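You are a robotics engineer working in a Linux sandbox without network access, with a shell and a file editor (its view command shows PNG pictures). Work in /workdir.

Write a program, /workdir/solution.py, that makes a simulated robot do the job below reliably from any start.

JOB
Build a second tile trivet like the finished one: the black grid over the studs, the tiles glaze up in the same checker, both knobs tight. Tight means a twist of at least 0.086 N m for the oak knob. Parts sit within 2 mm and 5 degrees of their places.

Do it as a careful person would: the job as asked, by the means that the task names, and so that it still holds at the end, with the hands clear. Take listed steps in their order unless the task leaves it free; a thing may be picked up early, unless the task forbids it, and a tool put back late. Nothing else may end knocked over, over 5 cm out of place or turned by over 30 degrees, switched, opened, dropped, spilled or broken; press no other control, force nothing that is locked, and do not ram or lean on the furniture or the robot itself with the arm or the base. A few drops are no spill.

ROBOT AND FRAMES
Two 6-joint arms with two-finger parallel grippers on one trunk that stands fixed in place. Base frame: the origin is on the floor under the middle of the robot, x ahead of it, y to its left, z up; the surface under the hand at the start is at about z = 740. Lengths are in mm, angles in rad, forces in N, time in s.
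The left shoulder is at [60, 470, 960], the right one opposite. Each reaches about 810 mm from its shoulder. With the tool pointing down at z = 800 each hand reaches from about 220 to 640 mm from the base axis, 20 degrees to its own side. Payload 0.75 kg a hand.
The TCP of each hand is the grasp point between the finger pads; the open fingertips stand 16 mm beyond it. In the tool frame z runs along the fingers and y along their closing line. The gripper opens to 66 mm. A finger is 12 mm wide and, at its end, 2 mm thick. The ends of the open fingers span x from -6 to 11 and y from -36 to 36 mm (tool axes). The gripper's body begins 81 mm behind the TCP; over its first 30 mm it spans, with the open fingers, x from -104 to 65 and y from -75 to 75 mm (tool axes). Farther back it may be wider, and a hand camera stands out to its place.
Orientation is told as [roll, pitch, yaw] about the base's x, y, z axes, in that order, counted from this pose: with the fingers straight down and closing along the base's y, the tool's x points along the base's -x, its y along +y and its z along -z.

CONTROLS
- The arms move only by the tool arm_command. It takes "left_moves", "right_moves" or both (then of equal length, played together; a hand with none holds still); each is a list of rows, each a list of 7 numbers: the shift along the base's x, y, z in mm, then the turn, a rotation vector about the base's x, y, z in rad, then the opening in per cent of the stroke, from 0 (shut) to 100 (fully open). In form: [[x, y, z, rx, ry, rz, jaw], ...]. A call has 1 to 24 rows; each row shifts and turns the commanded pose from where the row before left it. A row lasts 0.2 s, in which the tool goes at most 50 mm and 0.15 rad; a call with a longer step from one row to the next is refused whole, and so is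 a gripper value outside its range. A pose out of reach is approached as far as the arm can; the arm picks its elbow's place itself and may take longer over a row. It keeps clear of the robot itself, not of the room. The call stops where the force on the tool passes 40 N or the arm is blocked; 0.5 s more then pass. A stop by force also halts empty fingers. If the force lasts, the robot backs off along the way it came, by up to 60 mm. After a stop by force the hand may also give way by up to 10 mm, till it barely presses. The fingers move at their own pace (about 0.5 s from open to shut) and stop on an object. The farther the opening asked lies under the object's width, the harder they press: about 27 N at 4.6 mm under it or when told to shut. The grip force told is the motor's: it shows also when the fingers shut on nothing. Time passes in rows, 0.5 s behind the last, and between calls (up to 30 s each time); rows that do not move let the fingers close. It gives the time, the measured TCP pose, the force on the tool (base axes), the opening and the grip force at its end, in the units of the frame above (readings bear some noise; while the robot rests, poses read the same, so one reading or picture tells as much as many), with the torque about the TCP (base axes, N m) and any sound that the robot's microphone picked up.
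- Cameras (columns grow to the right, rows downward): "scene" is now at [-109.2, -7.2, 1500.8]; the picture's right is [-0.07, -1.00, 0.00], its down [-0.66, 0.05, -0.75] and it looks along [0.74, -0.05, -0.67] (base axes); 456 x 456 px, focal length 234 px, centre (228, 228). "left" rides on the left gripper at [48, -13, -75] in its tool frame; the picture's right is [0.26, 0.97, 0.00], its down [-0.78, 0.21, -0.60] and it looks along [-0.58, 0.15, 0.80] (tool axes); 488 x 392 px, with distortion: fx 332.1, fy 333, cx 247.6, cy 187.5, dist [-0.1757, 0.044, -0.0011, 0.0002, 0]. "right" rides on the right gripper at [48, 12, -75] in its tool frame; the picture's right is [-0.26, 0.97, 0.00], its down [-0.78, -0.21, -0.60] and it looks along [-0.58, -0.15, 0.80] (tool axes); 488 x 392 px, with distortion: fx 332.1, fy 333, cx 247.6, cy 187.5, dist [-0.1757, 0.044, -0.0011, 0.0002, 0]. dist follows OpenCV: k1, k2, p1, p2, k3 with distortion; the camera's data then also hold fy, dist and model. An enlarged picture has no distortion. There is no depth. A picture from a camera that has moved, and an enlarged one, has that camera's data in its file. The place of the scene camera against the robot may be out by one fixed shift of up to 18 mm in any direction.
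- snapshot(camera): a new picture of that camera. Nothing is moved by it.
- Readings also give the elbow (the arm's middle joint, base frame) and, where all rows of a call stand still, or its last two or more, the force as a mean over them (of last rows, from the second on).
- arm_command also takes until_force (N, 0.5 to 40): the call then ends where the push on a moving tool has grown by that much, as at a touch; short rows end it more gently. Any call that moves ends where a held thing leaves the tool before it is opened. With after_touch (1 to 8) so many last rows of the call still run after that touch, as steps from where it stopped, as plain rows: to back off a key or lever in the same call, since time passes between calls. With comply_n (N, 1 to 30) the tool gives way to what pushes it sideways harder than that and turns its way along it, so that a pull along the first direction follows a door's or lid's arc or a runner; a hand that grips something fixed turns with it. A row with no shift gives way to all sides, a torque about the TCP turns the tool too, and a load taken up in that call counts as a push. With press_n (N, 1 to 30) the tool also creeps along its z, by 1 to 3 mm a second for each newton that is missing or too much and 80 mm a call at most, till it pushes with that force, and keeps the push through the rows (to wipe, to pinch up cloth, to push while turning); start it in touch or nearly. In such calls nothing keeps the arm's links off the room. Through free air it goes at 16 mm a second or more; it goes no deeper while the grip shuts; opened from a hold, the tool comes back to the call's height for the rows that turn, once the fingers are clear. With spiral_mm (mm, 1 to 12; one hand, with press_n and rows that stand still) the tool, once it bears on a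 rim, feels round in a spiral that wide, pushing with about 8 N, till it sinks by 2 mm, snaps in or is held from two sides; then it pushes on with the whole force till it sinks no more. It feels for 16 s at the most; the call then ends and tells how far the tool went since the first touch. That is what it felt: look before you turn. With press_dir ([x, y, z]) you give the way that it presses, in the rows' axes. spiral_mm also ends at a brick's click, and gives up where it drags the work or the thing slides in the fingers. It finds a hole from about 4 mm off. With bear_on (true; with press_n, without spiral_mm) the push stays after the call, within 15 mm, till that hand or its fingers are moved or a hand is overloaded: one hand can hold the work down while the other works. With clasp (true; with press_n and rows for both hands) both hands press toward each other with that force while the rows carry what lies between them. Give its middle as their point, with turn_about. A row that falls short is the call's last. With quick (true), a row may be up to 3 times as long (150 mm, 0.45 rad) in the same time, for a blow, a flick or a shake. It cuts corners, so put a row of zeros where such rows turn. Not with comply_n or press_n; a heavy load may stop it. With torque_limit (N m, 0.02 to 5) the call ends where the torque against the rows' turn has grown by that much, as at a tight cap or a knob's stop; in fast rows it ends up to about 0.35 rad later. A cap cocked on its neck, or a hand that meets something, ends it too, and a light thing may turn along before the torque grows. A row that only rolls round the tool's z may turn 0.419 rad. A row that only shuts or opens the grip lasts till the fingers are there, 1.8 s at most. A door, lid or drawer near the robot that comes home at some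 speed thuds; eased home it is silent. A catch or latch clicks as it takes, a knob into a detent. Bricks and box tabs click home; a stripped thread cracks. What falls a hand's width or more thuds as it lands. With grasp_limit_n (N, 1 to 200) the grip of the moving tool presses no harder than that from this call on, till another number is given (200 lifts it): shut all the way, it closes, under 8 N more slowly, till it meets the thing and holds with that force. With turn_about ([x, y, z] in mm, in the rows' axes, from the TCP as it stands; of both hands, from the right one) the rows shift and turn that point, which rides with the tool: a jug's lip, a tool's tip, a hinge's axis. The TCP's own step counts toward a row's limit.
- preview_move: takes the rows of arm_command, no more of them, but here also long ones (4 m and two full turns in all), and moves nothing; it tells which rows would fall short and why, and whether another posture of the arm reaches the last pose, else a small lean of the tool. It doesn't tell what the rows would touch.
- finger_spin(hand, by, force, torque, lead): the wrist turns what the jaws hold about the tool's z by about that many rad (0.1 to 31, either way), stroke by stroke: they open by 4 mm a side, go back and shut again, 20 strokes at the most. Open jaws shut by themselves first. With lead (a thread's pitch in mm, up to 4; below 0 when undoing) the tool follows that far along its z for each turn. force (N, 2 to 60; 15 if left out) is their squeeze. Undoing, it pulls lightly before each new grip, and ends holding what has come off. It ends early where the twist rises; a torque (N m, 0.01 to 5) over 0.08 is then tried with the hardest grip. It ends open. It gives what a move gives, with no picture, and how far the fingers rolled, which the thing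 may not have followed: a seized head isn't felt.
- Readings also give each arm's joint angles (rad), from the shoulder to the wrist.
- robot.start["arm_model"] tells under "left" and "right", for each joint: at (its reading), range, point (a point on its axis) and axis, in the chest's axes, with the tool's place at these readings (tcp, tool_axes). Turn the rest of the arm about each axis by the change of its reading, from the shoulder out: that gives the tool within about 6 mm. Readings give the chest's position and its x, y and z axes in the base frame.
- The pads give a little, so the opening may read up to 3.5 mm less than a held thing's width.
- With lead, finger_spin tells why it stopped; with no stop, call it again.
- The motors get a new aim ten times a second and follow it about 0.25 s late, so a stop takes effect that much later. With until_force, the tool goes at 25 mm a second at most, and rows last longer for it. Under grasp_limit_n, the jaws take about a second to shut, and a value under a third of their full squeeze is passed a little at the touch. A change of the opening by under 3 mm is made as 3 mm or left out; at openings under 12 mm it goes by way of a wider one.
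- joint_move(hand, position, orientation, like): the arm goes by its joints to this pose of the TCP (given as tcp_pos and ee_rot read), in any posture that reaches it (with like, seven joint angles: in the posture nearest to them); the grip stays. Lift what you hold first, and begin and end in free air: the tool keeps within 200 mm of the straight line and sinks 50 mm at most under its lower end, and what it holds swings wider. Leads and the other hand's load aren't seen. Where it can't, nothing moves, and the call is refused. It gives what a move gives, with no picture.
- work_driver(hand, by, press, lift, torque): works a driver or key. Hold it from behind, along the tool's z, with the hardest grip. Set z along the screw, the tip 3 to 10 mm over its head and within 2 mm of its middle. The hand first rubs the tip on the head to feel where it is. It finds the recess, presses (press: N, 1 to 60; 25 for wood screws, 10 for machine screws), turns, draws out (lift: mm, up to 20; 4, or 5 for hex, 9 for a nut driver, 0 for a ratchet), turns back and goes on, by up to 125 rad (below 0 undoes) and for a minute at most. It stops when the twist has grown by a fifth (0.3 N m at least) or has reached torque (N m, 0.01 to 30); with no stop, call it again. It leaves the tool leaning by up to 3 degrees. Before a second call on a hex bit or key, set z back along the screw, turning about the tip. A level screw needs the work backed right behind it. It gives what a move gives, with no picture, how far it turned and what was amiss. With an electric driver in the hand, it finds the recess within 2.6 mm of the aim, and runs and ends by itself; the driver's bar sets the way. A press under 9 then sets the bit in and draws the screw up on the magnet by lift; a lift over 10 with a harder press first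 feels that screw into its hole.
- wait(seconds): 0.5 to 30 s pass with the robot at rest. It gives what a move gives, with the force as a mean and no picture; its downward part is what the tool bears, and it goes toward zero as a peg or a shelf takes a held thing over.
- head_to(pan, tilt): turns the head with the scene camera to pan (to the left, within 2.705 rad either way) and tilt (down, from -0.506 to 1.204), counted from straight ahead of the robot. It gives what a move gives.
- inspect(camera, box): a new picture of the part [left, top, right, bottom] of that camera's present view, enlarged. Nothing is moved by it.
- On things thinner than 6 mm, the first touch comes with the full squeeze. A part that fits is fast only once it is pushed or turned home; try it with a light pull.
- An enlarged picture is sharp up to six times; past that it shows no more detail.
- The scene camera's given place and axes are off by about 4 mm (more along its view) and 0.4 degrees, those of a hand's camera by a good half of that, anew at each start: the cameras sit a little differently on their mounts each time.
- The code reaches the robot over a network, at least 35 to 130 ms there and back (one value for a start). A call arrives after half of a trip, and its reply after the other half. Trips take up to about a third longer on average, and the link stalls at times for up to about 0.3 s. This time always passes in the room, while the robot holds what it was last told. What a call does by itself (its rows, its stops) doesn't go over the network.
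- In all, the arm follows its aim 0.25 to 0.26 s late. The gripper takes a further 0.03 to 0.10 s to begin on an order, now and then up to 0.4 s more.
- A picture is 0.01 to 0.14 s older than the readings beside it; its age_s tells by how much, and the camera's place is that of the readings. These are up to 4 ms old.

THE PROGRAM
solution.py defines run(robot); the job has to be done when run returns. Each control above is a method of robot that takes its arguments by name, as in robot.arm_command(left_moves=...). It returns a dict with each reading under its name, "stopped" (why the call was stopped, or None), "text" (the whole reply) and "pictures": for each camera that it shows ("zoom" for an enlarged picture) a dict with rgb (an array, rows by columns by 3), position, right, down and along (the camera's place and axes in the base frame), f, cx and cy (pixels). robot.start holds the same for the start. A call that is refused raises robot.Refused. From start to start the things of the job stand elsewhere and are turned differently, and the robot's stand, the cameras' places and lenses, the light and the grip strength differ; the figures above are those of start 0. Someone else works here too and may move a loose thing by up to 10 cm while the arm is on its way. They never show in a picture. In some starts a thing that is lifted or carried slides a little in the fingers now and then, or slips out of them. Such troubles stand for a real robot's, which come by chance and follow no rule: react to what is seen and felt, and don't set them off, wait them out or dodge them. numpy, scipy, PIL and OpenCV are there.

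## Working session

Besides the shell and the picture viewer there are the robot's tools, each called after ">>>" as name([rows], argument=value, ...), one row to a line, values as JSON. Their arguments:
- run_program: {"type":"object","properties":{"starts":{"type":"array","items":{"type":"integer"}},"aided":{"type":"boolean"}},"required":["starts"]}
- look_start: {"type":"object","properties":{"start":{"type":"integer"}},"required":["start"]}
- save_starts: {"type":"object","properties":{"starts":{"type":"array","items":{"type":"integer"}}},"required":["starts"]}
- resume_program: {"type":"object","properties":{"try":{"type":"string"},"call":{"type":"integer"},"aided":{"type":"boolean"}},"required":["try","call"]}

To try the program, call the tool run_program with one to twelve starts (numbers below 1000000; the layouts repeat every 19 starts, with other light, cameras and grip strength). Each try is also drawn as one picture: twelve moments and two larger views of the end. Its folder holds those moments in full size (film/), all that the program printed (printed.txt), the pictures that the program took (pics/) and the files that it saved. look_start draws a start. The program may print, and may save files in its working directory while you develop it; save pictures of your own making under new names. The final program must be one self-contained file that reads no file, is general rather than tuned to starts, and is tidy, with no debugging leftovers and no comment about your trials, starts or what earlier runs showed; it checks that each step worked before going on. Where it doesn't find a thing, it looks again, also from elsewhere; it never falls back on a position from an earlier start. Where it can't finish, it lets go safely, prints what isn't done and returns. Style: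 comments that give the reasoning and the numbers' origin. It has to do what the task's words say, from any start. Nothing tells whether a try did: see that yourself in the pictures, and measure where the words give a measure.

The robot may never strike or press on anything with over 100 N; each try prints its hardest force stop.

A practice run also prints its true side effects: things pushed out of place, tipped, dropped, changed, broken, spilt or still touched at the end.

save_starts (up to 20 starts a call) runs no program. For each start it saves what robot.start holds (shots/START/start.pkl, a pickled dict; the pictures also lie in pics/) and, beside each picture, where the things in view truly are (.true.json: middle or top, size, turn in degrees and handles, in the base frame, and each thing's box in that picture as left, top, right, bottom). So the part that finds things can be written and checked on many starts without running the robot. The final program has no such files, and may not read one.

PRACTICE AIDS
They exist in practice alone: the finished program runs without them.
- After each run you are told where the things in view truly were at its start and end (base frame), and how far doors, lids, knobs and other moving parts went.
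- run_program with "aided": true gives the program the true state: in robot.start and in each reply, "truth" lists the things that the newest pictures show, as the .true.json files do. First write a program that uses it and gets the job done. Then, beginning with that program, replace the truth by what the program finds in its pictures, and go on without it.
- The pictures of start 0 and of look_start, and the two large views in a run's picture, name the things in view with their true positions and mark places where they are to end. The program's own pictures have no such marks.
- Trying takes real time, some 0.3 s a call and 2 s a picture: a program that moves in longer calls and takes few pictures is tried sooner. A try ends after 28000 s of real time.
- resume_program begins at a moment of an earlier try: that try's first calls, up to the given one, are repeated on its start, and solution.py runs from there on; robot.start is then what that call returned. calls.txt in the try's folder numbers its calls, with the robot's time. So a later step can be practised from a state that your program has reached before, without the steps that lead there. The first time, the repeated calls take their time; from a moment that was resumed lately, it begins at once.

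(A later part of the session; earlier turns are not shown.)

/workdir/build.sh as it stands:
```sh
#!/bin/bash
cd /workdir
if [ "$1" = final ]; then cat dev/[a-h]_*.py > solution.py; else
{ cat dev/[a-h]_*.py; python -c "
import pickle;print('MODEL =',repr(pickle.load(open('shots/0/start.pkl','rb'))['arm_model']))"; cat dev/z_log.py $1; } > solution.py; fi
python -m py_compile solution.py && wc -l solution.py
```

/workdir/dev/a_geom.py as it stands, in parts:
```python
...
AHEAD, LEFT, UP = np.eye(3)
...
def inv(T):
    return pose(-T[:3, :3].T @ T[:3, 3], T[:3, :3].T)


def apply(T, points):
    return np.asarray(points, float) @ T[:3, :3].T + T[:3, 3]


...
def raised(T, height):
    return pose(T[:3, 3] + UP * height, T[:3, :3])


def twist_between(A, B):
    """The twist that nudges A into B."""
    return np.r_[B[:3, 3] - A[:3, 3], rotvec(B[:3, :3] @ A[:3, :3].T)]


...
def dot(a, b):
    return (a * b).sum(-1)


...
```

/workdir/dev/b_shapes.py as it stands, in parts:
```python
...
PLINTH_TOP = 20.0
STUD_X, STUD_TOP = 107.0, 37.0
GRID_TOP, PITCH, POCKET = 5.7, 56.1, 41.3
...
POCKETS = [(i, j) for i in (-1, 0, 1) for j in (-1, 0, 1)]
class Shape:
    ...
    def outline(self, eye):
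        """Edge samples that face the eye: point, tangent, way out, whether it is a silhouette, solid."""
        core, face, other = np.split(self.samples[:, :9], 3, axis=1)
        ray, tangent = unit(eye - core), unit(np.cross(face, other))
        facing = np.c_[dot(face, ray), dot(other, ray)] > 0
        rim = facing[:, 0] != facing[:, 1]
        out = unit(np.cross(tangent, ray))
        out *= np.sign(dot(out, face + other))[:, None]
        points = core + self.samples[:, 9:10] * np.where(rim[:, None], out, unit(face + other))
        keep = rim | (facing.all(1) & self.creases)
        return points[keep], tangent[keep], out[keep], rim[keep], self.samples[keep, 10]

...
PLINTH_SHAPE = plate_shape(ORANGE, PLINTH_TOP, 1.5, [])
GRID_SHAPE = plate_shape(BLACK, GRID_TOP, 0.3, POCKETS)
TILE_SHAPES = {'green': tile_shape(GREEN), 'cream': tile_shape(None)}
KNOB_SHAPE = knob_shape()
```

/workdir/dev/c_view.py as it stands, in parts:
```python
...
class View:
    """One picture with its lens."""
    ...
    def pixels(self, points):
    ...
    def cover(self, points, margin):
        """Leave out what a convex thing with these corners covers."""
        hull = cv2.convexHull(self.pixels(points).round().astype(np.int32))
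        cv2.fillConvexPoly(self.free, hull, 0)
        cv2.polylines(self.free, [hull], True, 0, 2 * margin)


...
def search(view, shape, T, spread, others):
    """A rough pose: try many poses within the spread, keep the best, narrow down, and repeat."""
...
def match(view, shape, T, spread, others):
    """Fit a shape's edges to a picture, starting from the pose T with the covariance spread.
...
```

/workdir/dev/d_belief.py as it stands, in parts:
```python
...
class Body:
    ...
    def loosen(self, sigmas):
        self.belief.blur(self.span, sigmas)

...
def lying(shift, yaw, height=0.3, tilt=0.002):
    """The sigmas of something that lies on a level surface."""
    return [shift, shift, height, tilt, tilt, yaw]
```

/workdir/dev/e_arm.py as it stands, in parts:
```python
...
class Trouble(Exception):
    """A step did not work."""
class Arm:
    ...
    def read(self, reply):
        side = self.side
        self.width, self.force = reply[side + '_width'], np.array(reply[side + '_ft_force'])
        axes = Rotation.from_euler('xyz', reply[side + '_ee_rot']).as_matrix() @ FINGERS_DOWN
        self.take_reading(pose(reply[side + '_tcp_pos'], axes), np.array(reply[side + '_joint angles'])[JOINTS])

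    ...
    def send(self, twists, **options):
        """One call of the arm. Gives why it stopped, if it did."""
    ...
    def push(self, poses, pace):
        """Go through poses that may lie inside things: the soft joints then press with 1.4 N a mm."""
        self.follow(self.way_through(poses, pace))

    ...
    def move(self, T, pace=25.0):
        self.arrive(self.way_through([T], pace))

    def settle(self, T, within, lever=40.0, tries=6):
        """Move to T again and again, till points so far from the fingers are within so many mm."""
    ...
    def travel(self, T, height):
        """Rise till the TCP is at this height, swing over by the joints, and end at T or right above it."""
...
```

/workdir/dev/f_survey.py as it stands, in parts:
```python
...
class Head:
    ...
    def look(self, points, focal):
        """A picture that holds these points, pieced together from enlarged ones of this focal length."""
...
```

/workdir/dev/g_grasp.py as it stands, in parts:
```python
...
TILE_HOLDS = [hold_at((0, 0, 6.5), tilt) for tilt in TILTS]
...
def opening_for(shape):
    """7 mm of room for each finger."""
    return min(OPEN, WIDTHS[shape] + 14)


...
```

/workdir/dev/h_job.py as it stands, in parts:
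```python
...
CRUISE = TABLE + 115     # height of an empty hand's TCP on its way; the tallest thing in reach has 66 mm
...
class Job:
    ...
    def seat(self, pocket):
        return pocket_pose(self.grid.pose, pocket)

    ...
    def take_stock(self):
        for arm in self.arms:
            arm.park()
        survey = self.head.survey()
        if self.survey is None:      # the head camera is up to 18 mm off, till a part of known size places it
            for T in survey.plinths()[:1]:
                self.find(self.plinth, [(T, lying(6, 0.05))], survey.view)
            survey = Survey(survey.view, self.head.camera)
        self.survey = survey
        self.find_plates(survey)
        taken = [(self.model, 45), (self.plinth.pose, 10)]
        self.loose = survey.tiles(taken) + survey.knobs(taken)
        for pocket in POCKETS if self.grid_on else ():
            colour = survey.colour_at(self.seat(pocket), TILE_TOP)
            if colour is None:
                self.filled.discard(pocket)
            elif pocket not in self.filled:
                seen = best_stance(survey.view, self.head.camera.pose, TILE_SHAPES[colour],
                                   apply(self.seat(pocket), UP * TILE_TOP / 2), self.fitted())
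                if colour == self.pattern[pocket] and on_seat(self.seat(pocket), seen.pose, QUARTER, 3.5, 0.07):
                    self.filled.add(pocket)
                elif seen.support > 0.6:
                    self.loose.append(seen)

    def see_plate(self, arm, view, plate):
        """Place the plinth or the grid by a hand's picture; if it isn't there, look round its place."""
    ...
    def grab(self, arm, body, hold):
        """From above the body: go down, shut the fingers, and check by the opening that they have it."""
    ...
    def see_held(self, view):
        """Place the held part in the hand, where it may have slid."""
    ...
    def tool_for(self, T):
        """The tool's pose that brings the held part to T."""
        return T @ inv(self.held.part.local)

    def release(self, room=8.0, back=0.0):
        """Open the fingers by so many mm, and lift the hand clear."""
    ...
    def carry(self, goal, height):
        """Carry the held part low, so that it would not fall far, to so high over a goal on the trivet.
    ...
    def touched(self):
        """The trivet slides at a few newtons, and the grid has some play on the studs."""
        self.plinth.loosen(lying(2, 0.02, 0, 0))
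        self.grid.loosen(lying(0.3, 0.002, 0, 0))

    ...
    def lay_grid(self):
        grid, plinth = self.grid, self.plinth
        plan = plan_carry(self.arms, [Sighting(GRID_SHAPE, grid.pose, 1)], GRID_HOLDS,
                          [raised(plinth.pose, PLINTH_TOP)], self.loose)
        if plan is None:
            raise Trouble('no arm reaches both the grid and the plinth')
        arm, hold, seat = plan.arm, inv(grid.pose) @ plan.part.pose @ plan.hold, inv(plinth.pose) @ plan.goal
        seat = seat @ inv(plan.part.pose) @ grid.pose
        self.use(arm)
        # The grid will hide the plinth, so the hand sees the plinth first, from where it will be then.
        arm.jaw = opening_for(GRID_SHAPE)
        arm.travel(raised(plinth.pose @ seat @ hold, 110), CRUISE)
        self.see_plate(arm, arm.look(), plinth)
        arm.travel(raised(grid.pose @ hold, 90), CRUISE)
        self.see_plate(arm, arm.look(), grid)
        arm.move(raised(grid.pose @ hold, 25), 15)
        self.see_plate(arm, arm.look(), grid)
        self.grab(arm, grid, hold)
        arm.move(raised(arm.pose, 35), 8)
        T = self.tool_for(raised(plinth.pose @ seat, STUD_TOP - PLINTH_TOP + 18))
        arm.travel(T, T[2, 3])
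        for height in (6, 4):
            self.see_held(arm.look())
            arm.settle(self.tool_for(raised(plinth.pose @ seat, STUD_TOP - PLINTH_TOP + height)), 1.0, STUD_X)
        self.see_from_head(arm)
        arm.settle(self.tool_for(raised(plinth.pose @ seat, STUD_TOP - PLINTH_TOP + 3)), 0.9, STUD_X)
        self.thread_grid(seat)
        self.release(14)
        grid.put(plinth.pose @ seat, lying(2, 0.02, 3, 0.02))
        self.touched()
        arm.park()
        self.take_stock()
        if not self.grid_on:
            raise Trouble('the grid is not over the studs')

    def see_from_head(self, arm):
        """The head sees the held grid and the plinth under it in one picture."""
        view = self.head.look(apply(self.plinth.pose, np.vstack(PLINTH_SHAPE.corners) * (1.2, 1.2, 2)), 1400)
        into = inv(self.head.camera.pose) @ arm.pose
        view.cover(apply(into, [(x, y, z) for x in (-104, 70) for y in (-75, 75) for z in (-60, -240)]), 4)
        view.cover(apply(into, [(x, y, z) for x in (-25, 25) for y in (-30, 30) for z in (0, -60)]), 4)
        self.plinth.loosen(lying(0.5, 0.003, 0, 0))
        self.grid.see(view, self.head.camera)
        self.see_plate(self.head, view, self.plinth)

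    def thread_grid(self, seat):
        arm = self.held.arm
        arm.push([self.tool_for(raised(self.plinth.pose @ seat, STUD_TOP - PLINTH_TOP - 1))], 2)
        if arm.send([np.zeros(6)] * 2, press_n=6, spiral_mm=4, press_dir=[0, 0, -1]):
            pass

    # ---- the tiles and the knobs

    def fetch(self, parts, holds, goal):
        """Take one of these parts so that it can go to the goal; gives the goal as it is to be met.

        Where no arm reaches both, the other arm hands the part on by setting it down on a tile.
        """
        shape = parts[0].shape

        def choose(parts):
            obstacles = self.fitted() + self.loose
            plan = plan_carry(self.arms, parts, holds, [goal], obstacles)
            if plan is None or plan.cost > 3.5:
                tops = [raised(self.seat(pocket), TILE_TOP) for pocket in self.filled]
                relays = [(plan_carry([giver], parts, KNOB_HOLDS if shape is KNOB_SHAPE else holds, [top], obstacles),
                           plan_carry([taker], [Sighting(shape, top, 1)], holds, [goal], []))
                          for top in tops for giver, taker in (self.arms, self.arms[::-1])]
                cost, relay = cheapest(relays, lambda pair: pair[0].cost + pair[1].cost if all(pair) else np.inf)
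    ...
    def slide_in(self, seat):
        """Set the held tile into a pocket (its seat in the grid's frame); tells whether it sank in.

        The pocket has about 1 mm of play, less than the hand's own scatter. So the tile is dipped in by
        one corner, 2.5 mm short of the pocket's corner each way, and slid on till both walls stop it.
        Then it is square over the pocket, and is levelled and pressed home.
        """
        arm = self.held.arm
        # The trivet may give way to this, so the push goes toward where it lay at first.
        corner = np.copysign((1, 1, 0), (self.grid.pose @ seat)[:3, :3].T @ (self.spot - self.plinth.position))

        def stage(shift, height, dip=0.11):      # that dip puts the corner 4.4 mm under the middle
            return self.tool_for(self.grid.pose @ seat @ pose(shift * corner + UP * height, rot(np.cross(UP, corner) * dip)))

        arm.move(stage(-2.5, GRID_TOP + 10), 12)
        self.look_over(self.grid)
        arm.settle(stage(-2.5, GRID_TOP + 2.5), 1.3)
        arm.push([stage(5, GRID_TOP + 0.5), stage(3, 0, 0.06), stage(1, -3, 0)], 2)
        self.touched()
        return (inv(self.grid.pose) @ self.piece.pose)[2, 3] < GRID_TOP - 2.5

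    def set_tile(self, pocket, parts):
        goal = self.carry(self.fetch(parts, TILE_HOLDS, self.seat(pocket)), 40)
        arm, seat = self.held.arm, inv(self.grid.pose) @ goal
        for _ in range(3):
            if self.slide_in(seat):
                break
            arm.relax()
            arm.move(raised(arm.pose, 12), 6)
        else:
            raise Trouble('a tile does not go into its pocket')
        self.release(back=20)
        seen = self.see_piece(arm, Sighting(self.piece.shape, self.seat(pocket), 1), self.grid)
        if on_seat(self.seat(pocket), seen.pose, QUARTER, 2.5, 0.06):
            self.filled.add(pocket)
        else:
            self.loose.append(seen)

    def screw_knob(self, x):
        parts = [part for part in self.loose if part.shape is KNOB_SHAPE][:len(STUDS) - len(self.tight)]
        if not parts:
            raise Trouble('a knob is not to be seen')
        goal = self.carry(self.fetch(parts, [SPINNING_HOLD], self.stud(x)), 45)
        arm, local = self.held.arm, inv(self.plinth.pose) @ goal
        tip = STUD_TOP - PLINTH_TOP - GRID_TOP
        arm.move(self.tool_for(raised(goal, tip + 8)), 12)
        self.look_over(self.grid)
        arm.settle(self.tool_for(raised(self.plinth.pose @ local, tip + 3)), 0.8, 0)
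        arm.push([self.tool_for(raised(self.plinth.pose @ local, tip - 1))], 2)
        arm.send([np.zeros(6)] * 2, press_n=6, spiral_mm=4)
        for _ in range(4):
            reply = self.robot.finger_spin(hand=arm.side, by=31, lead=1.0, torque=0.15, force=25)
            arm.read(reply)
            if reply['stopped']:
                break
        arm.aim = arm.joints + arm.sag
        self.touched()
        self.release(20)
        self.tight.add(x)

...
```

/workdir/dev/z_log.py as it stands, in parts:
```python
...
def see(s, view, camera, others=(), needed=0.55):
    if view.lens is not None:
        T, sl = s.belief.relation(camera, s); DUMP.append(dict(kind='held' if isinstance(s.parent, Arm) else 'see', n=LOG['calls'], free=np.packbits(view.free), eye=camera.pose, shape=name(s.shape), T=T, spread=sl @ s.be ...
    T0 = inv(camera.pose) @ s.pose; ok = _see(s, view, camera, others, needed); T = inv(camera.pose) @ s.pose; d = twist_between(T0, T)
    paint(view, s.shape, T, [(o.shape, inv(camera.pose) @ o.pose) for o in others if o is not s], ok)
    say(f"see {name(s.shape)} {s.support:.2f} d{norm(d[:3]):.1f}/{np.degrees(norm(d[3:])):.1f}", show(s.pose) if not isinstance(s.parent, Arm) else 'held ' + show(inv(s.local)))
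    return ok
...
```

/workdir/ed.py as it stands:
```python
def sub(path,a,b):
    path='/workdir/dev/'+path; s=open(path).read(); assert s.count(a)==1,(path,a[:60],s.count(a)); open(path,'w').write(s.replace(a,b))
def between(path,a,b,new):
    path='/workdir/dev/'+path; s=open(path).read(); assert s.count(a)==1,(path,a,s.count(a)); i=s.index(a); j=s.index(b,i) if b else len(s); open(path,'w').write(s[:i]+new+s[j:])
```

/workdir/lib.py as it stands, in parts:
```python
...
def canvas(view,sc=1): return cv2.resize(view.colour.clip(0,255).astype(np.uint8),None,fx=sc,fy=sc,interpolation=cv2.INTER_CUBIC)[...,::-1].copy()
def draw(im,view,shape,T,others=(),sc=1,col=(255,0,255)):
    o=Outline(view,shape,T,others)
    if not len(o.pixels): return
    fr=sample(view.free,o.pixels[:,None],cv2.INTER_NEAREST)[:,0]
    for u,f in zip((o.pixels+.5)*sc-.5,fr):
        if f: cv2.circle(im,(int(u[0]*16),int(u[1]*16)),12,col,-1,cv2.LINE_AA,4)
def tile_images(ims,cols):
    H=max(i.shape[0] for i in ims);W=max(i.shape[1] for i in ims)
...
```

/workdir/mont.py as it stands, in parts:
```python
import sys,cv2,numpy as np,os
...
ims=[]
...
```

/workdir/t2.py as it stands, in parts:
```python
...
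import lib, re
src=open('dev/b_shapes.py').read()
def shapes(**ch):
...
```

```bash
cd /workdir; sed -n '/ 112   192/,$p' runs/014_start10/log.txt | cut -c1-260 | head -32; ls runs/014_start10/*.jpg | head -50 | xargs -n1 basename | tr '\n' ' '
```

```text
 112   192   settle: True miss[ 0.6 -0.3  1.3] [ 0.1  0.1 -0.2] F[ 1. -1.  2.]
 113   192   see grid 0.97 d0.7/0.2 held [28.1 -4.  15.3] yaw89.9 tilt179.7
 113   192   see plinth 0.91 d2.6/1.0 [352.8  91.6 740.1] yaw92.0 tilt0.1
 119   198   settle: False miss[-1.1  0.6 -0.9] [ 0.1  0.1 -0.1] F[ 1. -1. -7.]
 119   198   thread_grid [[ 1.    0. 
 120   199     push: miss[ 0.5 -0.   2.6] [ 0.  -0.2  0.3] F[-5.  7.  1.]
 121   208     >> arm_command stopped in row 2 (left hand): it sank and bears again, or is held from two sides; the commanded pose is now the measured one left joints allow a turn about the tool's z of: [4.014, -2.094] | the left tool went since the first touc
 121   208   release at [347.3  93.7 760.6] yaw92.2 tilt1.3
 122   209     grip: 29 -> 28.4
 125   214   take_stock 
 133   214     see grid 1.00 d1.0/0.2 [346.8  93.4 760.9] yaw92.2 tilt0.0
 133   214     see plinth 1.00 d2.7/0.1 [348.9  93.5 740.1] yaw92.3 tilt0.1
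 133   214   take_stock: edge 250.0 on True filled 0 loose c[453 359 746]1.00 c[445 285 747]0.95 g[528 353 745]0.89 c[326 300 746]0.89 g[388 441 744]0.88 g[535 426 746]0.86 g[380 367 745]0.86 g[461 434 745]0.84 c[556 275 747]0.76 k[ 335 -422  736]0.94 k[ 355 -
 133   214 set_tile (1, 1)
 134   227   travel: left miss[-2.3 -0.9  0.4] [-0.   0.3  0. ] F[ 2. -2.  4.]
 135   227   stance green 0.94 off[-2.  -2.9  1.7] [459.2 430.9 747.1] yaw-6.5 tilt0.1
 137   229   see green 0.71 d5.8/0.2 [461.7 429.8 743.5] yaw-6.3 tilt0.1
 137   229   grab left green tilt-0 q[0.08 0.46 1.87 0.06 0.79 0.01]
 138   230     settle: True miss[ 0.1 -0.7  2.3] [0.3 0.2 0.2] F[-9.  1.  4.]
 139   232     grip: 0 -> 38.9
 141   238   travel: left miss[-0.4  0.1 -0.2] [ 0.   0.2 -0.1] F[ 4. -7. -4.]
 142   238   see green 0.90 d6.8/1.4 held [ 7.8  0.1 18.5] yaw179.8 tilt178.7
 142   238   see grid 0.99 d2.7/0.2 [348.2  94.2 760.1] yaw92.2 tilt0.1
 142   238   slide_in [[-1.  -0.  
 144   240     see green 0.87 d0.7/0.5 held [ 7.8  0.  17.9] yaw179.8 tilt178.4
 144   240     see grid 0.97 d0.4/0.0 [348.1  94.3 760.1] yaw92.2 tilt0.1
 145   241     settle: True miss[0.1 0.2 0.8] [-0.1 -0.1  0. ] F[ 1. -1.  3.]
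 147   249     push: miss[ 1.1 -1.5  6.7] [-0.3 -0.3  0.7] F[ 3. -3.  6.]
 149   251   slide_in [[-1.  -0.  
 151   253     see green 0.93 d0.1/0.3 held [ 7.7 -0.  17.8] yaw179.8 tilt178.2
 151   253     see grid 0.98 d1.4/0.2 [349.   93.8 760.1] yaw92.4 tilt0.1
 154   256     settle: True miss[-0.7  0.4 -0.7] [ 0.1 -0.  -0. ] F[ 1. -3.  3.]
d0012.jpg d0014.jpg d0016.jpg d0018.jpg d0037.jpg d0040.jpg d0042.jpg d0045.jpg d0048.jpg d0050.jpg d0057.jpg d0064.jpg d0065.jpg d0085.jpg d0093.jpg d0096.jpg d0098.jpg d0100.jpg d0105.jpg d0111.jpg d0113.jpg d0133.jpg d0135.jpg d0137.jpg d0142.jpg d0144.jpg d0151.jpg d0160.jpg d0176.jpg d0179.jpg d0189.jpg d0192.jpg d0202.jpg d0205.jpg d0215.jpg d0218.jpg 
```

```bash
cd /workdir; sed -n '/ 154   256/,$p' runs/014_start10/log.txt | cut -c1-200 | head -24; python mont.py v/a.jpg 2 1 runs/014_start10/d0137.jpg runs/014_start10/d0144.jpg runs/014_start10/d0151.jpg runs/014_start10/d0160.jpg
```

```text
 154   256     settle: True miss[-0.7  0.4 -0.7] [ 0.1 -0.  -0. ] F[ 1. -3.  3.]
 156   263     push: miss[ 0.2 -2.1  6.7] [-0.2  0.1 -0. ] F[ 4. -3.  9.]
 158   266   slide_in [[-1.  -0.  
 160   268     see green 0.96 d0.2/0.2 held [ 7.8 -0.  17.8] yaw179.8 tilt178.0
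 160   268     see grid 0.40 d0.0/0.0 [349.   93.8 760.1] yaw92.4 tilt0.1
 160   268     see grid 0.30 d0.0/0.0 [349.   93.8 760.1] yaw92.4 tilt0.1
 160   268     TROUBLE the plinth or the grid is not where it was
 162   273 travel: left miss[0.2 1.6 2.5] [0.2 0.1 0.3] F[ 3. -0. -5.]
 162   273 set_down [[  0.99   0
 163   275   settle: True miss[-0.3  0.9  2.6] [-0.  -0.   0.1] F[ 0. -0.  6.]
 164   276   push: miss[1.9 0.7 7. ] [-0.  -0.1  0.5] F[-14.   1.  20.]
 164   276   release at [463.7 430.5 748.5] yaw-5.9 tilt0.1
 165   277     grip: 54 -> 53.4
 166   279 take_stock 
 176   282   see grid 0.99 d4.1/4.6 [349.9  92.5 770.3] yaw91.8 tilt4.6
 176   282   see plinth 1.00 d1.4/0.5 [351.2  92.5 740.1] yaw92.2 tilt0.0
 176   282 take_stock: edge 250.0 on False filled 0 loose c[454 359 746]1.00 c[446 285 747]0.95 g[529 352 746]0.89 g[537 426 745]0.88 g[388 441 744]0.88 c[327 300 745]0.87 g[467 433 745]0.86 g[380 366
 176   282 lay_grid 
 178   298   travel: left miss[-1.1  0.6 -1.1] [ 0.1 -0.1  0.1] F[-8. 10. -0.]
 179   298   see plinth 0.00 d0.0/0.0 [351.2  92.5 740.1] yaw92.2 tilt0.0
 179   298   see plinth 0.00 d0.0/0.0 [351.2  92.5 740.1] yaw92.2 tilt0.0
 179   298   TROUBLE the plinth or the grid is not where it was
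 179   298 take_stock 
 189   300   see grid 1.00 d4.2/4.6 [349.9  92.5 770.2] yaw91.7 tilt4.6
```

View /workdir/v/a.jpg

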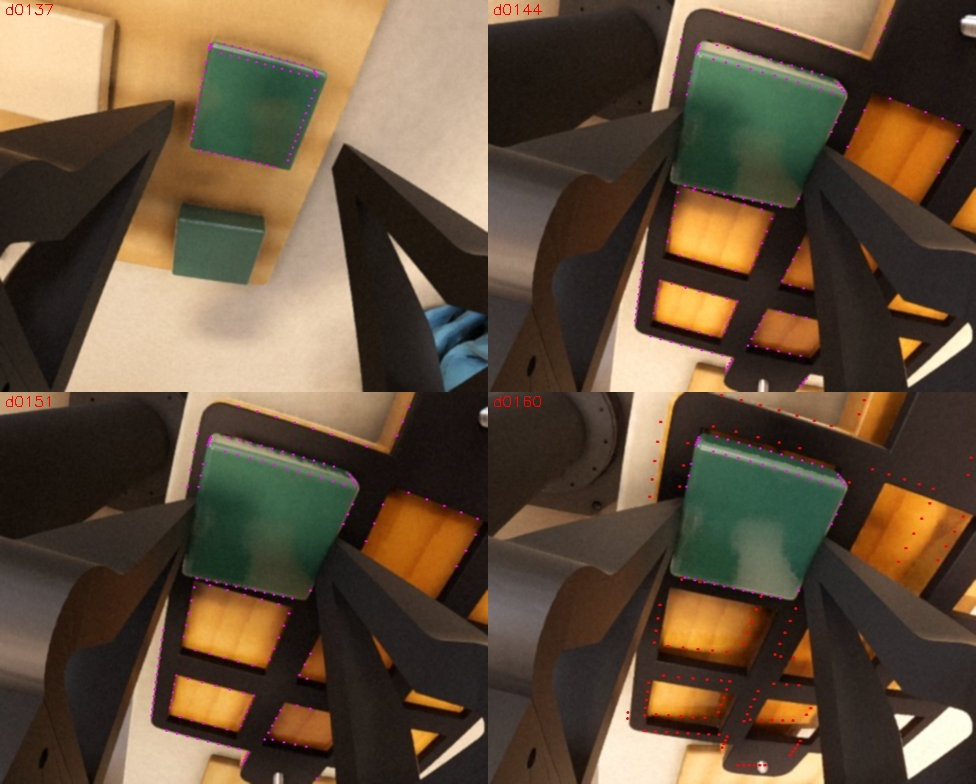

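```bash
cd /workdir; cat lib.py; cat t8.py; ls runs/014_start10/pics | sed -n '1,400p' | tr '\n' ' ' | cut -c1-1500
```

```text
import glob,pickle,sys,time
for f in sorted(glob.glob('/workdir/dev/[a-h]_*.py')): exec(compile(open(f).read(),f,'exec'))
np.set_printoptions(suppress=True,linewidth=200,precision=2)
def canvas(view,sc=1): return cv2.resize(view.colour.clip(0,255).astype(np.uint8),None,fx=sc,fy=sc,interpolation=cv2.INTER_CUBIC)[...,::-1].copy()
def draw(im,view,shape,T,others=(),sc=1,col=(255,0,255)):
    o=Outline(view,shape,T,others)
    if not len(o.pixels): return
    fr=sample(view.free,o.pixels[:,None],cv2.INTER_NEAREST)[:,0]
    for u,f in zip((o.pixels+.5)*sc-.5,fr):
        if f: cv2.circle(im,(int(u[0]*16),int(u[1]*16)),12,col,-1,cv2.LINE_AA,4)
def tile_images(ims,cols):
    H=max(i.shape[0] for i in ims);W=max(i.shape[1] for i in ims)
    ims=[cv2.copyMakeBorder(i,0,H-i.shape[0],0,W-i.shape[1],0) for i in ims]
    while len(ims)%cols: ims.append(ims[0]*0)
    return np.vstack([np.hstack(ims[i:i+cols]) for i in range(0,len(ims),cols)])
SETS=sorted(glob.glob('/workdir/runs/008_start*'),key=lambda s:int(s.split('start')[1]))
from lib import *
D=pickle.load(open('mosaics.pkl','rb')); ims=[]; TT=[];FF=[]
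for s,p,truth,C in D:
    B=Belief(); v=View(p); cam=Body(B,C,[1]*3+[.001]*3); S=Survey(v,cam); P=S.plinths(); G=S.grids()
    T=S.tiles([(g,45) for g in G if g[0,3]>600]+[(P[0],10)]); tr=[t for t in truth if t['name'][-4:]=='tile']
    for x in T:
        if x.shape.tint: continue
        c=middle_of(x); d=min(norm(c-t['centre']) for t in tr)
        O=Outline(v,x.shape,inv(C)@x.pose,[]); st=sample(v.log,(O.pixels-1.5*O.normal)[:,None])[:,0]-sample(v.log,(O.pixels+1.5*O.normal)[:,None])[:,0]
        k=np.ones(7)/7; sm=np.stack([np.convolve(st[:,i],k,'same') for i in range(3)],1); q=np.percentile(difference(sm)[O.rim],25)
        (TT if d<15 else FF).append((x.support,q))
        if d>=15: im=canvas(v,2); draw(im,v,x.shape,inv(C)@x.pose,sc=2); u=np.clip((2*S.pixels(c)).astype(int),70,9999); ims.append(im[u[1]-70:u[1]+70,u[0]-70:u[0]+70])
print(np.array(sorted(TT)[:10]).T,np.sort(np.array(TT)[:,1])[:10]); print(np.array(sorted(FF)).T); cv2.imwrite('v/a.png',tile_images(ims,10))
000_left.json 000_left.png 000_right.json 000_right.png 000_scene.json 000_scene.png 002_scene.json 002_scene.png 005_zoom.json 005_zoom.png 006_zoom.json 006_zoom.png 007_zoom.json 007_zoom.png 008_zoom.json 008_zoom.png 009_zoom.json 009_zoom.png 010_zoom.json 010_zoom.png 011_zoom.json 011_zoom.png 012_zoom.json 012_zoom.png 015_left.json 015_left.png 017_left.json 017_left.png 020_left.json 020_left.png 035_zoom.json 035_zoom.png 036_zoom.json 036_zoom.png 037_zoom.json 037_zoom.png 038_zoom.json 038_zoom.png 039_zoom.json 039_zoom.png 040_zoom.json 040_zoom.png 041_zoom.json 041_zoom.png 042_zoom.json 042_zoom.png 046_right.json 046_right.png 048_right.json 048_right.png 052_right.json 052_right.png 056_right.json 056_right.png 058_right.json 058_right.png 067_right.json 067_right.png 075_right.json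 075_right.png 076_zoom.json 076_zoom.png 091_zoom.json 091_zoom.png 092_zoom.json 092_zoom.png 093_zoom.json 093_zoom.png 094_zoom.json 094_zoom.png 095_zoom.json 095_zoom.png 096_zoom.json 096_zoom.png 097_zoom.json 097_zoom.png 098_zoom.json 098_zoom.png 099_zoom.json 099_zoom.png 101_zoom.json 101_zoom.png 102_zoom.json 102_zoom.png 103_zoom.json 103_zoom.png 104_zoom.json 104_zoom.png 105_zoom.json 105_zoom.png 106_zoom.json 106_zoom.png 107_zoom.json 107_zoom.png 111_left.json 111_left.png 113_left.json 113_left.png 115_left.json 115_left.png 121_left.json 121_left.png 127_left.json 127_left.png 129_zoom.json 129_zoom.png 144_zoom.json 144_zoom.png 145_zoom.json 145_zoom
```

```bash
cd /workdir; head -30 t6.py; ls runs/014_start10/pics/*left.png | xargs -n1 basename | tr '\n' ' '; head -c 600 runs/014_start10/calls.txt; du -sh runs; df -h . | tail -1
```

```text
from t1 import *
ims=[]; st=[]
for s in SETS:
    L=pickle.load(open(s+'/log.pkl','rb')); snaps={}
    T,A,B,cam=replay(s)
    for e in L:
        if e['tag'] in('tile','knob'):
            a=A[e['cam']]; a.read(e['read']); v=a.cover_fingers(a.adopt(e['pic'])); C=a.camera.pose
            b=min([b for b in T if b.shape not in(PLINTH_SHAPE,GRID_SHAPE)],key=lambda b:norm(b.position[:2]-a.position[:2]))
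            r=best_stance(v,C,b.shape,middle_of(b)+np.random.default_rng(1).normal(0,3,3)); d=norm(middle_of(r)-middle_of(b)); tl=np.degrees(tilt_of(r.pose))
            st.append((r.support,d))
            if b.true['tilt']>2 or r.support<.75 or d>3 or tl>3:
                print('##',s[-7:],b.name,f'sup {r.support:.2f} d {d:.1f} tilt {tl:.0f} ({b.true["tilt"]}) yaw {np.degrees(wrap(yaw_of(r.pose)-yaw_of(b.T0),QUARTER)):.0f}')
                im=canvas(v); draw(im,v,b.shape,inv(C)@r.pose); u=np.clip(v.pixels(apply(inv(C),middle_of(b))).astype(int),90,300); ims.append(im[u[1]-90:u[1]+90,u[0]-90:u[0]+90])
print('##',len(st),np.percentile(st,[5,50,95],axis=0).T); cv2.imwrite('v/a.png',tile_images(ims,8))
000_left.png 015_left.png 017_left.png 020_left.png 111_left.png 113_left.png 115_left.png 121_left.png 127_left.png 154_left.png 156_left.png 161_left.png 164_left.png 172_left.png 182_left.png 203_left.png 217_left.png 231_left.png 245_left.png 1 1.2 s head_to
2 1.3 s snapshot
3 2.4 s joint_move
4 4.3 s joint_move
5 4.5 s inspect
6 4.5 s inspect
7 4.7 s inspect
8 4.8 s inspect
9 4.9 s inspect
10 5.0 s inspect
11 5.1 s inspect
12 5.2 s inspect
13 20.3 s arm_command
14 20.4 s snapshot
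15 23.9 s arm_command
16 24.0 s snapshot
17 28.7 s arm_command
18 28.8 s snapshot
19 31.3 s arm_command
20 32.8 s arm_command
21 38.2 s arm_command
22 43.6 s arm_command
23 45.2 s arm_command
24 46.3 s arm_command
25 47.3 s arm_command
26 48.3 s arm_command
27 49.9 s arm_command
28 51.3 s arm_command
29 52.8 s joint_move
30 52.9 s inspect
31 53.0 s inspec667M	runs
/dev/vda        252G  2.2G   79G   3% /
```

```bash
cd /workdir; cat > rp.py <<'E'
from lib import *
import json,os,re
SH={'plinth':PLINTH_SHAPE,'grid':GRID_SHAPE,'knob':KNOB_SHAPE,**TILE_SHAPES}
def load(run):
    D=pickle.load(open(run+'/dump.pkl','rb'))
    calls=[int(l.split()[0]) for l in open(run+'/calls.txt') if 'snapshot' in l]
    pics=sorted((p for p in glob.glob(run+'/pics/*.png') if 'zoom' not in p and not os.path.basename(p).startswith('000')),key=lambda p:int(os.path.basename(p).split('_')[0]))
    M=dict(zip(calls,pics))
    for d in D: d['file']=M.get(d['n']); d['run']=run
    return D
def view_of(d):
    j=json.load(open(d['file'][:-4]+'.json')); j['rgb']=cv2.imread(d['file'])[...,::-1]
    v=View(j); v.free=np.unpackbits(d['free'])[:v.free.size].reshape(v.free.shape); return v
def others_of(d): return [(SH[n],inv(d['eye'])@T) for n,T in d['others']]
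E
cat > t9.py <<'E'
from rp import *
D=load('runs/014_start10'); d=[d for d in D if d['n']==137][0]; v=view_of(d); sh=SH[d['shape']]
print(np.sqrt(np.diag(d['spread'])), d['T'][:3,3])
ims=[]
T0=d['T']; T1=search(v,sh,T0,d['spread'],others_of(d)); T2,c,s=match(v,sh,T0,d['spread'],others_of(d))
for T in (T0,T1,T2):
    im=canvas(v,2); draw(im,v,sh,T,sc=2); ims.append(im[30:400,340:720]); print(twist_between(T0,T))
cv2.imwrite('v/a.png',tile_images(ims,3))
E
python t9.py
```

```text
[3.28 3.48 2.75 0.01 0.02 0.03] [  2.56 -33.55 126.98]
[0. 0. 0. 0. 0. 0.]
[-0.48 -0.11  2.53  0.    0.01 -0.01]
[-1.45 -1.03  5.48  0.    0.   -0.  ]
```

View /workdir/v/a.png

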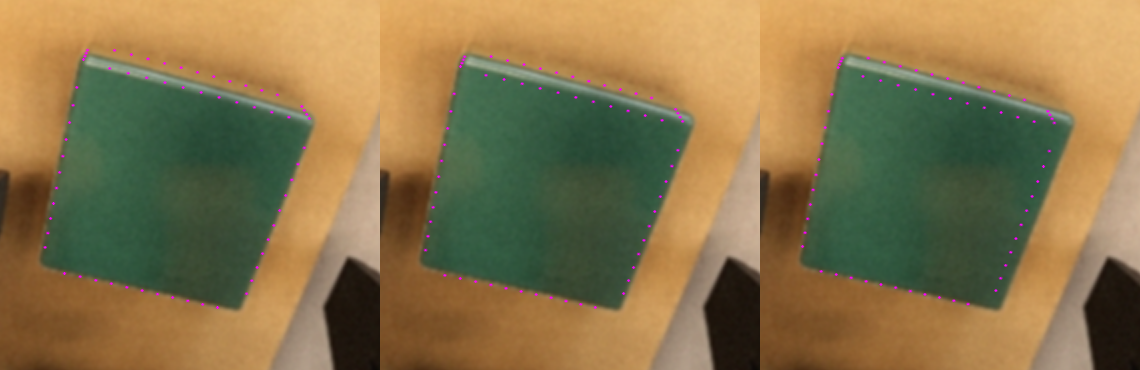

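```bash
cd /workdir; python - <<'E'
from ed import *
sub('b_shapes.py',"""        facing = np.c_[dot(face, ray), dot(other, ray)] > 0
        rim = facing[:, 0] != facing[:, 1]""","""        slant = np.c_[dot(face, ray), dot(other, ray)]
        facing = slant > 0
        rim = facing[:, 0] != facing[:, 1]""")
sub('b_shapes.py',"""        keep = rim | (facing.all(1) & self.creases)
""","""        keep = rim | (facing.all(1) & self.glazed)
        rim &= (slant.max(1) > 0.3) | (not self.glazed)     # at a grazing angle, glaze mirrors what is beside it
""")
s=open('dev/b_shapes.py').read().replace('creases','glazed'); open('dev/b_shapes.py','w').write(s)
E
python t9.py; cat > t10.py <<'E'
from rp import *
import sys
ims=[]
for run in sys.argv[1:]:
  for d in load(run):
    if d['kind'] in('see','held') and d['shape'] in('green','cream') and d['file']:
        v=view_of(d); sh=SH[d['shape']]; T,c,s=match(v,sh,d['T'],d['spread'],others_of(d))
        print(run[-8:],d['n'],d['kind'],d['shape'],round(s,2),twist_between(d['T'],T)[:3])
        im=canvas(v); draw(im,v,sh,T); u=np.clip(v.pixels(apply(T,UP*7)).astype(int),100,290); ims.append(im[u[1]-100:u[1]+100,u[0]-100:u[0]+100])
cv2.imwrite('v/b.png',tile_images(ims,6))
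E
python t10.py runs/014_start*; time python t4.py | tail -8
```

```text
[3.28 3.48 2.75 0.01 0.02 0.03] [  2.56 -33.55 126.98]
[0. 0. 0. 0. 0. 0.]
[-0.12 -0.49 -0.51  0.    0.   -0.  ]
[-0.06 -0.15 -2.01 -0.   -0.    0.  ]
_start10 137 see green 0.86 [-0.06 -0.15 -2.01]
_start10 142 held green 0.56 [1.46 2.31 0.23]
_start10 144 held green 0.96 [ 0.07  0.36 -0.48]
_start10 151 held green 0.98 [0.01 0.02 0.01]
_start10 160 held green 0.99 [ 0.05 -0.02 -0.06]
4_start2 88 see green 0.88 [ 0.19 -0.14 -1.35]
4_start2 94 held green 0.87 [ 0.62  0.59 -0.49]
4_start2 96 held green 0.95 [ 0.09  0.01 -0.08]
4_start5 93 see green 0.84 [-0.21  0.27 -1.5 ]
4_start5 107 see green 0.87 [-0.2   0.44 -1.45]
4_start5 113 held green 0.97 [-0.53 -0.39 -1.11]
4_start5 115 held green 0.99 [-0.15 -0.11  0.3 ]
_start6 1 2 edge 272.0 true 11 minsup 0.83 maxerr 6 tilts [(13, 14)] false [] 0 7.8s
_start7 1 2 edge 252.0 true 11 minsup 0.84 maxerr 11 tilts [(19, 17)] false [] 0 18.0s
_start9 1 2 edge 256.0 true 11 minsup 0.84 maxerr 13 tilts [(21, 0)] false [] 0 16.4s
start10 1 2 edge 246.0 true 11 minsup 0.77 maxerr 11 tilts [(19, 17), (17, 20)] false [] 0 8.2s
start14 1 2 edge 274.0 true 11 minsup 0.76 maxerr 4 tilts [(19, 16)] false [] 0 7.4s
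start15 1 2 edge 298.0 true 11 minsup 0.85 maxerr 11 tilts [] false [] 0 12.6s
start17 1 2 edge 310.0 true 11 minsup 0.87 maxerr 10 tilts [] false [] 0 15.2s
start56 1 2 edge 232.0 true 11 minsup 0.76 maxerr 12 tilts [(167, 169)] false [] 0 6.4s
real	2m15.075s
user	2m9.463s
sys	0m2.079s
```

View /workdir/v/b.png

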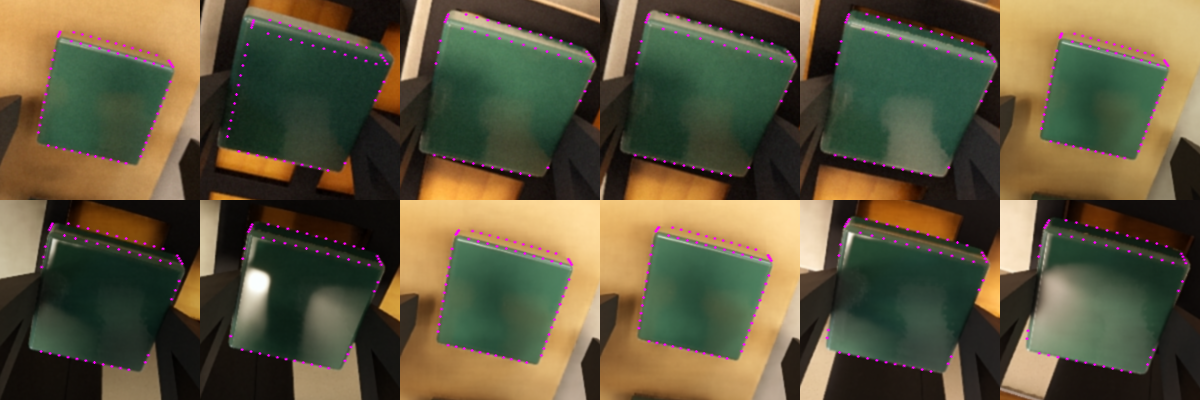

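```bash
cd /workdir; python - <<'E'
from ed import *
between('h_job.py',"        # The grid will hide the plinth, so the hand","    def see_from_head","""        arm.jaw = opening_for(GRID_SHAPE)
        arm.travel(raised(grid.pose @ hold, 90), CRUISE)
        self.see_plate(arm, arm.look(), grid)
        arm.move(raised(grid.pose @ hold, 25), 15)
        self.see_plate(arm, arm.look(), grid)
        self.grab(arm, grid, hold)
        arm.move(raised(arm.pose, 30), 8)
        T = self.tool_for(raised(plinth.pose @ seat, STUD + 18))
        arm.travel(T, T[2, 3])
        self.see_from_head(arm)
        if not any(self.thread_grid(seat) for _ in range(4)):
            raise Trouble('the grid does not go over the studs')
        self.release(14)
        self.take_stock()
        if not self.grid_on:
            raise Trouble('the grid is not over the studs')

""")
between('h_job.py',"    def see_from_head","    # ---- the tiles and the knobs","""    def see_from_head(self, arm):
        \"\"\"The held grid hides the plinth from the hand; the head sees both in one picture.\"\"\"
        self.see_held(arm.look())
        view = self.head.look(apply(self.plinth.pose, np.vstack(PLINTH_SHAPE.corners) * (1.2, 1.2, 2)), 1400)
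        into = inv(self.head.camera.pose) @ arm.pose
        view.cover(apply(into, [(x, y, z) for x in (-104, 70) for y in (-75, 75) for z in (-60, -240)]), 4)
        view.cover(apply(into, [(x, y, z) for x in (-25, 25) for y in (-30, 30) for z in (0, -60)]), 4)
        self.plinth.loosen(lying(0.5, 0.003, 0, 0))
        self.grid.see(view, self.head.camera)
        self.see_plate(self.head, view, self.plinth)

    def thread_grid(self, seat):
        \"\"\"One attempt to lower the held grid over both studs; tells whether it went all the way down.\"\"\"
        arm = self.held.arm

        def over(height):
            return self.tool_for(raised(self.plinth.pose @ seat, height))

        def height():
            return (inv(self.plinth.pose @ seat) @ self.grid.pose)[2, 3]

        arm.move(over(STUD + 5), 6)
        self.see_from_head(arm)
        arm.settle(over(STUD + 3), 0.9, STUD_X)
        arm.push([over(STUD - 6)], 2)
        if height() < STUD - 3:
            arm.push([over(-1)], 3)
        if height() > 5:
            arm.send([np.zeros(6)] * 2, press_n=6, spiral_mm=4, press_dir=[0, 0, -1])
        self.touched()
        return height() < 5      # hanging on one stud, its middle stays half a stud's length up

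""")
sub('b_shapes.py',"STUD_X, STUD_TOP = 107.0, 37.0","STUD_X, STUD = 107.0, 17.0                # the studs' distance from the middle, and their length")
between('h_job.py',"        arm.push([stage(5, GRID_TOP + 0.5)","        self.release(back=20)","""        arm.push([stage(5, GRID_TOP + 0.5), stage(3, 0, 0.06), stage(1, -3, 0)], 2)
        self.touched()

    def set_tile(self, pocket, parts):
        goal = self.carry(self.fetch(parts, TILE_HOLDS, self.seat(pocket)), 40)
        arm = self.held.arm
        self.slide_in(inv(self.grid.pose) @ goal)
""")
sub('h_job.py',"; tells whether it sank in.",".")
sub('h_job.py',"tip = STUD_TOP - PLINTH_TOP - GRID_TOP","tip = STUD - GRID_TOP")
sub('h_job.py',"""        for pocket in POCKETS if self.grid_on else ():""","""        for pocket in POCKETS if self.grid_on else ():""")
E
grep -n STUD_TOP dev/[a-h]_*.py; ./build.sh
```

```text
1671 solution.py
```

>>> run_program(starts=[5,10])

```text
start 5: the program ran to its end; ended at 951 s after 433 calls; force stops 1, the hardest at 49 N; side effects: none; picture: runs/015_start5/film.png
truly, at the start (base frame, mm): bare oak plinth middle [428.0, 23.0, 758.0], turned 162.0 degrees; black tile grid middle [418.0, -280.0, 764.0], turned -90.0 degrees; green tile middle [341.0, 372.0, 756.0], turned -30.0 degrees; cream tile middle [337.0, 222.0, 755.0], turned -130.0 degrees; green tile middle [372.0, 292.0, 756.0], turned -83.0 degrees; cream tile middle [451.0, 224.0, 756.0], turned -82.0 degrees; green tile middle [440.0, 371.0, 756.0], turned -87.0 degrees; cream tile middle [445.0, 298.0, 756.0], turned -89.0 degrees; green tile middle [519.0, 303.0, 756.0], turned -86.0 degrees; cream tile middle [569.0, 240.0, 753.0], turned -84.0 degrees; green tile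 middle [514.0, 377.0, 756.0], turned -84.0 degrees; oak knob middle [296.0, -363.0, 756.0], turned -77.0 degrees; oak knob middle [495.0, -450.0, 756.0], turned 55.0 degrees; grid board middle [418.0, -280.0, 750.0], turned -90.0 degrees; tile board middle [445.0, 298.0, 744.0], turned -86.0 degrees
truly, at the end (base frame, mm): bare oak plinth middle [343.0, 10.0, 758.0], turned 93.0 degrees; black tile grid middle [343.0, 10.0, 762.0], turned 93.0 degrees; green tile middle [402.0, -43.0, 766.0], turned 3.0 degrees; cream tile middle [399.0, 13.0, 766.0], turned 3.0 degrees; green tile middle [343.0, 10.0, 766.0], turned -87.0 degrees; cream tile middle [340.0, 66.0, 766.0], turned -87.0 degrees; green tile middle [395.0, 69.0, 766.0], turned 93.0 degrees; cream tile middle [287.0, 7.0, 766.0], turned -177.0 degrees; green tile middle [289.0, -49.0, 766.0], turned 3.0 degrees; cream tile middle [346.0, -46.0, 766.0], turned -177.0 degrees; green tile middle [284.0, 63.0, 766.0], turned 93.0 degrees; oak knob middle [337.0, 117.0, 786.0], turned -159.0 degrees; oak knob middle [353.0, -164.0, 765.0], turned 125.0 degrees; grid board middle [420.0, -283.0, 750.0], turned -91.0 degrees; tile board middle [445.0, 298.0, 744.0], turned -86.0 degrees
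Starting over from a new look: the left arm stopped: stopped in row 7 (left hand): the held thing left the tool; the commanded pose is now the measured one
Starting over from a new look: the part is not to be seen between the fingers
Starting over from a new look: the left arm stopped: stopped in row 3 (left hand): the force on the tool passed its limit at 49 N (the readings are from after the stop); the commanded pose is now the measured one
Starting over from a new look: the part is not to be seen between the fingers
 433   950 cpu 83

start 10: the program ran to its end; ended at 742 s after 400 calls; force stops 0; side effects: none; picture: runs/015_start10/film.png
truly, at the start (base frame, mm): bare oak plinth middle [470.0, 74.0, 758.0], turned -2.0 degrees; black tile grid middle [416.0, -195.0, 764.0], turned -87.0 degrees; green tile middle [388.0, 436.0, 756.0], turned -100.0 degrees; cream tile middle [329.0, 298.0, 754.0], turned -82.0 degrees; green tile middle [381.0, 363.0, 756.0], turned -93.0 degrees; cream tile middle [447.0, 281.0, 756.0], turned -92.0 degrees; green tile middle [462.0, 429.0, 756.0], turned -97.0 degrees; cream tile middle [454.0, 355.0, 756.0], turned -99.0 degrees; green tile middle [528.0, 347.0, 756.0], turned -96.0 degrees; cream tile middle [561.0, 271.0, 755.0], turned 66.0 degrees; green tile middle [535.0, 421.0, 756.0], turned -94.0 degrees; oak knob middle [350.0, -330.0, 765.0], turned -87.0 degrees; oak knob middle [333.0, -422.0, 756.0], turned 35.0 degrees; tile board middle [454.0, 355.0, 744.0], turned -96.0 degrees; grid board middle [416.0, -195.0, 750.0], turned -87.0 degrees
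truly, at the end (base frame, mm): bare oak plinth middle [352.0, 88.0, 758.0], turned -93.0 degrees; black tile grid middle [353.0, 88.0, 762.0], turned -93.0 degrees; green tile middle [406.0, 30.0, 766.0], turned 87.0 degrees; cream tile middle [408.0, 86.0, 766.0], turned 87.0 degrees; green tile middle [293.0, 35.0, 766.0], turned 177.0 degrees; cream tile middle [355.0, 145.0, 766.0], turned -93.0 degrees; green tile middle [300.0, 147.0, 766.0], turned 177.0 degrees; cream tile middle [297.0, 91.0, 766.0], turned -93.0 degrees; green tile middle [352.0, 88.0, 766.0], turned -93.0 degrees; cream tile middle [350.0, 32.0, 766.0], turned 87.0 degrees; green tile middle [411.0, 142.0, 766.0], turned -93.0 degrees; oak knob middle [347.0, -19.0, 787.0], turned -57.0 degrees; oak knob middle [294.0, 38.0, 789.0], turned -89.0 degrees; tile board middle [454.0, 355.0, 744.0], turned -96.0 degrees; grid board middle [416.0, -195.0, 750.0], turned -87.0 degrees; finished tile trivet middle [745.0, 27.0, 769.0], turned -104.0 degrees
Starting over from a new look: a part is not where it was
Starting over from a new look: the plinth or the grid is not where it was
Starting over from a new look: a tile is not to be seen
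Starting over from a new look: a tile is not to be seen
Starting over from a new look: the plinth or the grid is not where it was
Starting over from a new look: the plinth or the grid is not where it was
 400   742 cpu 87
```

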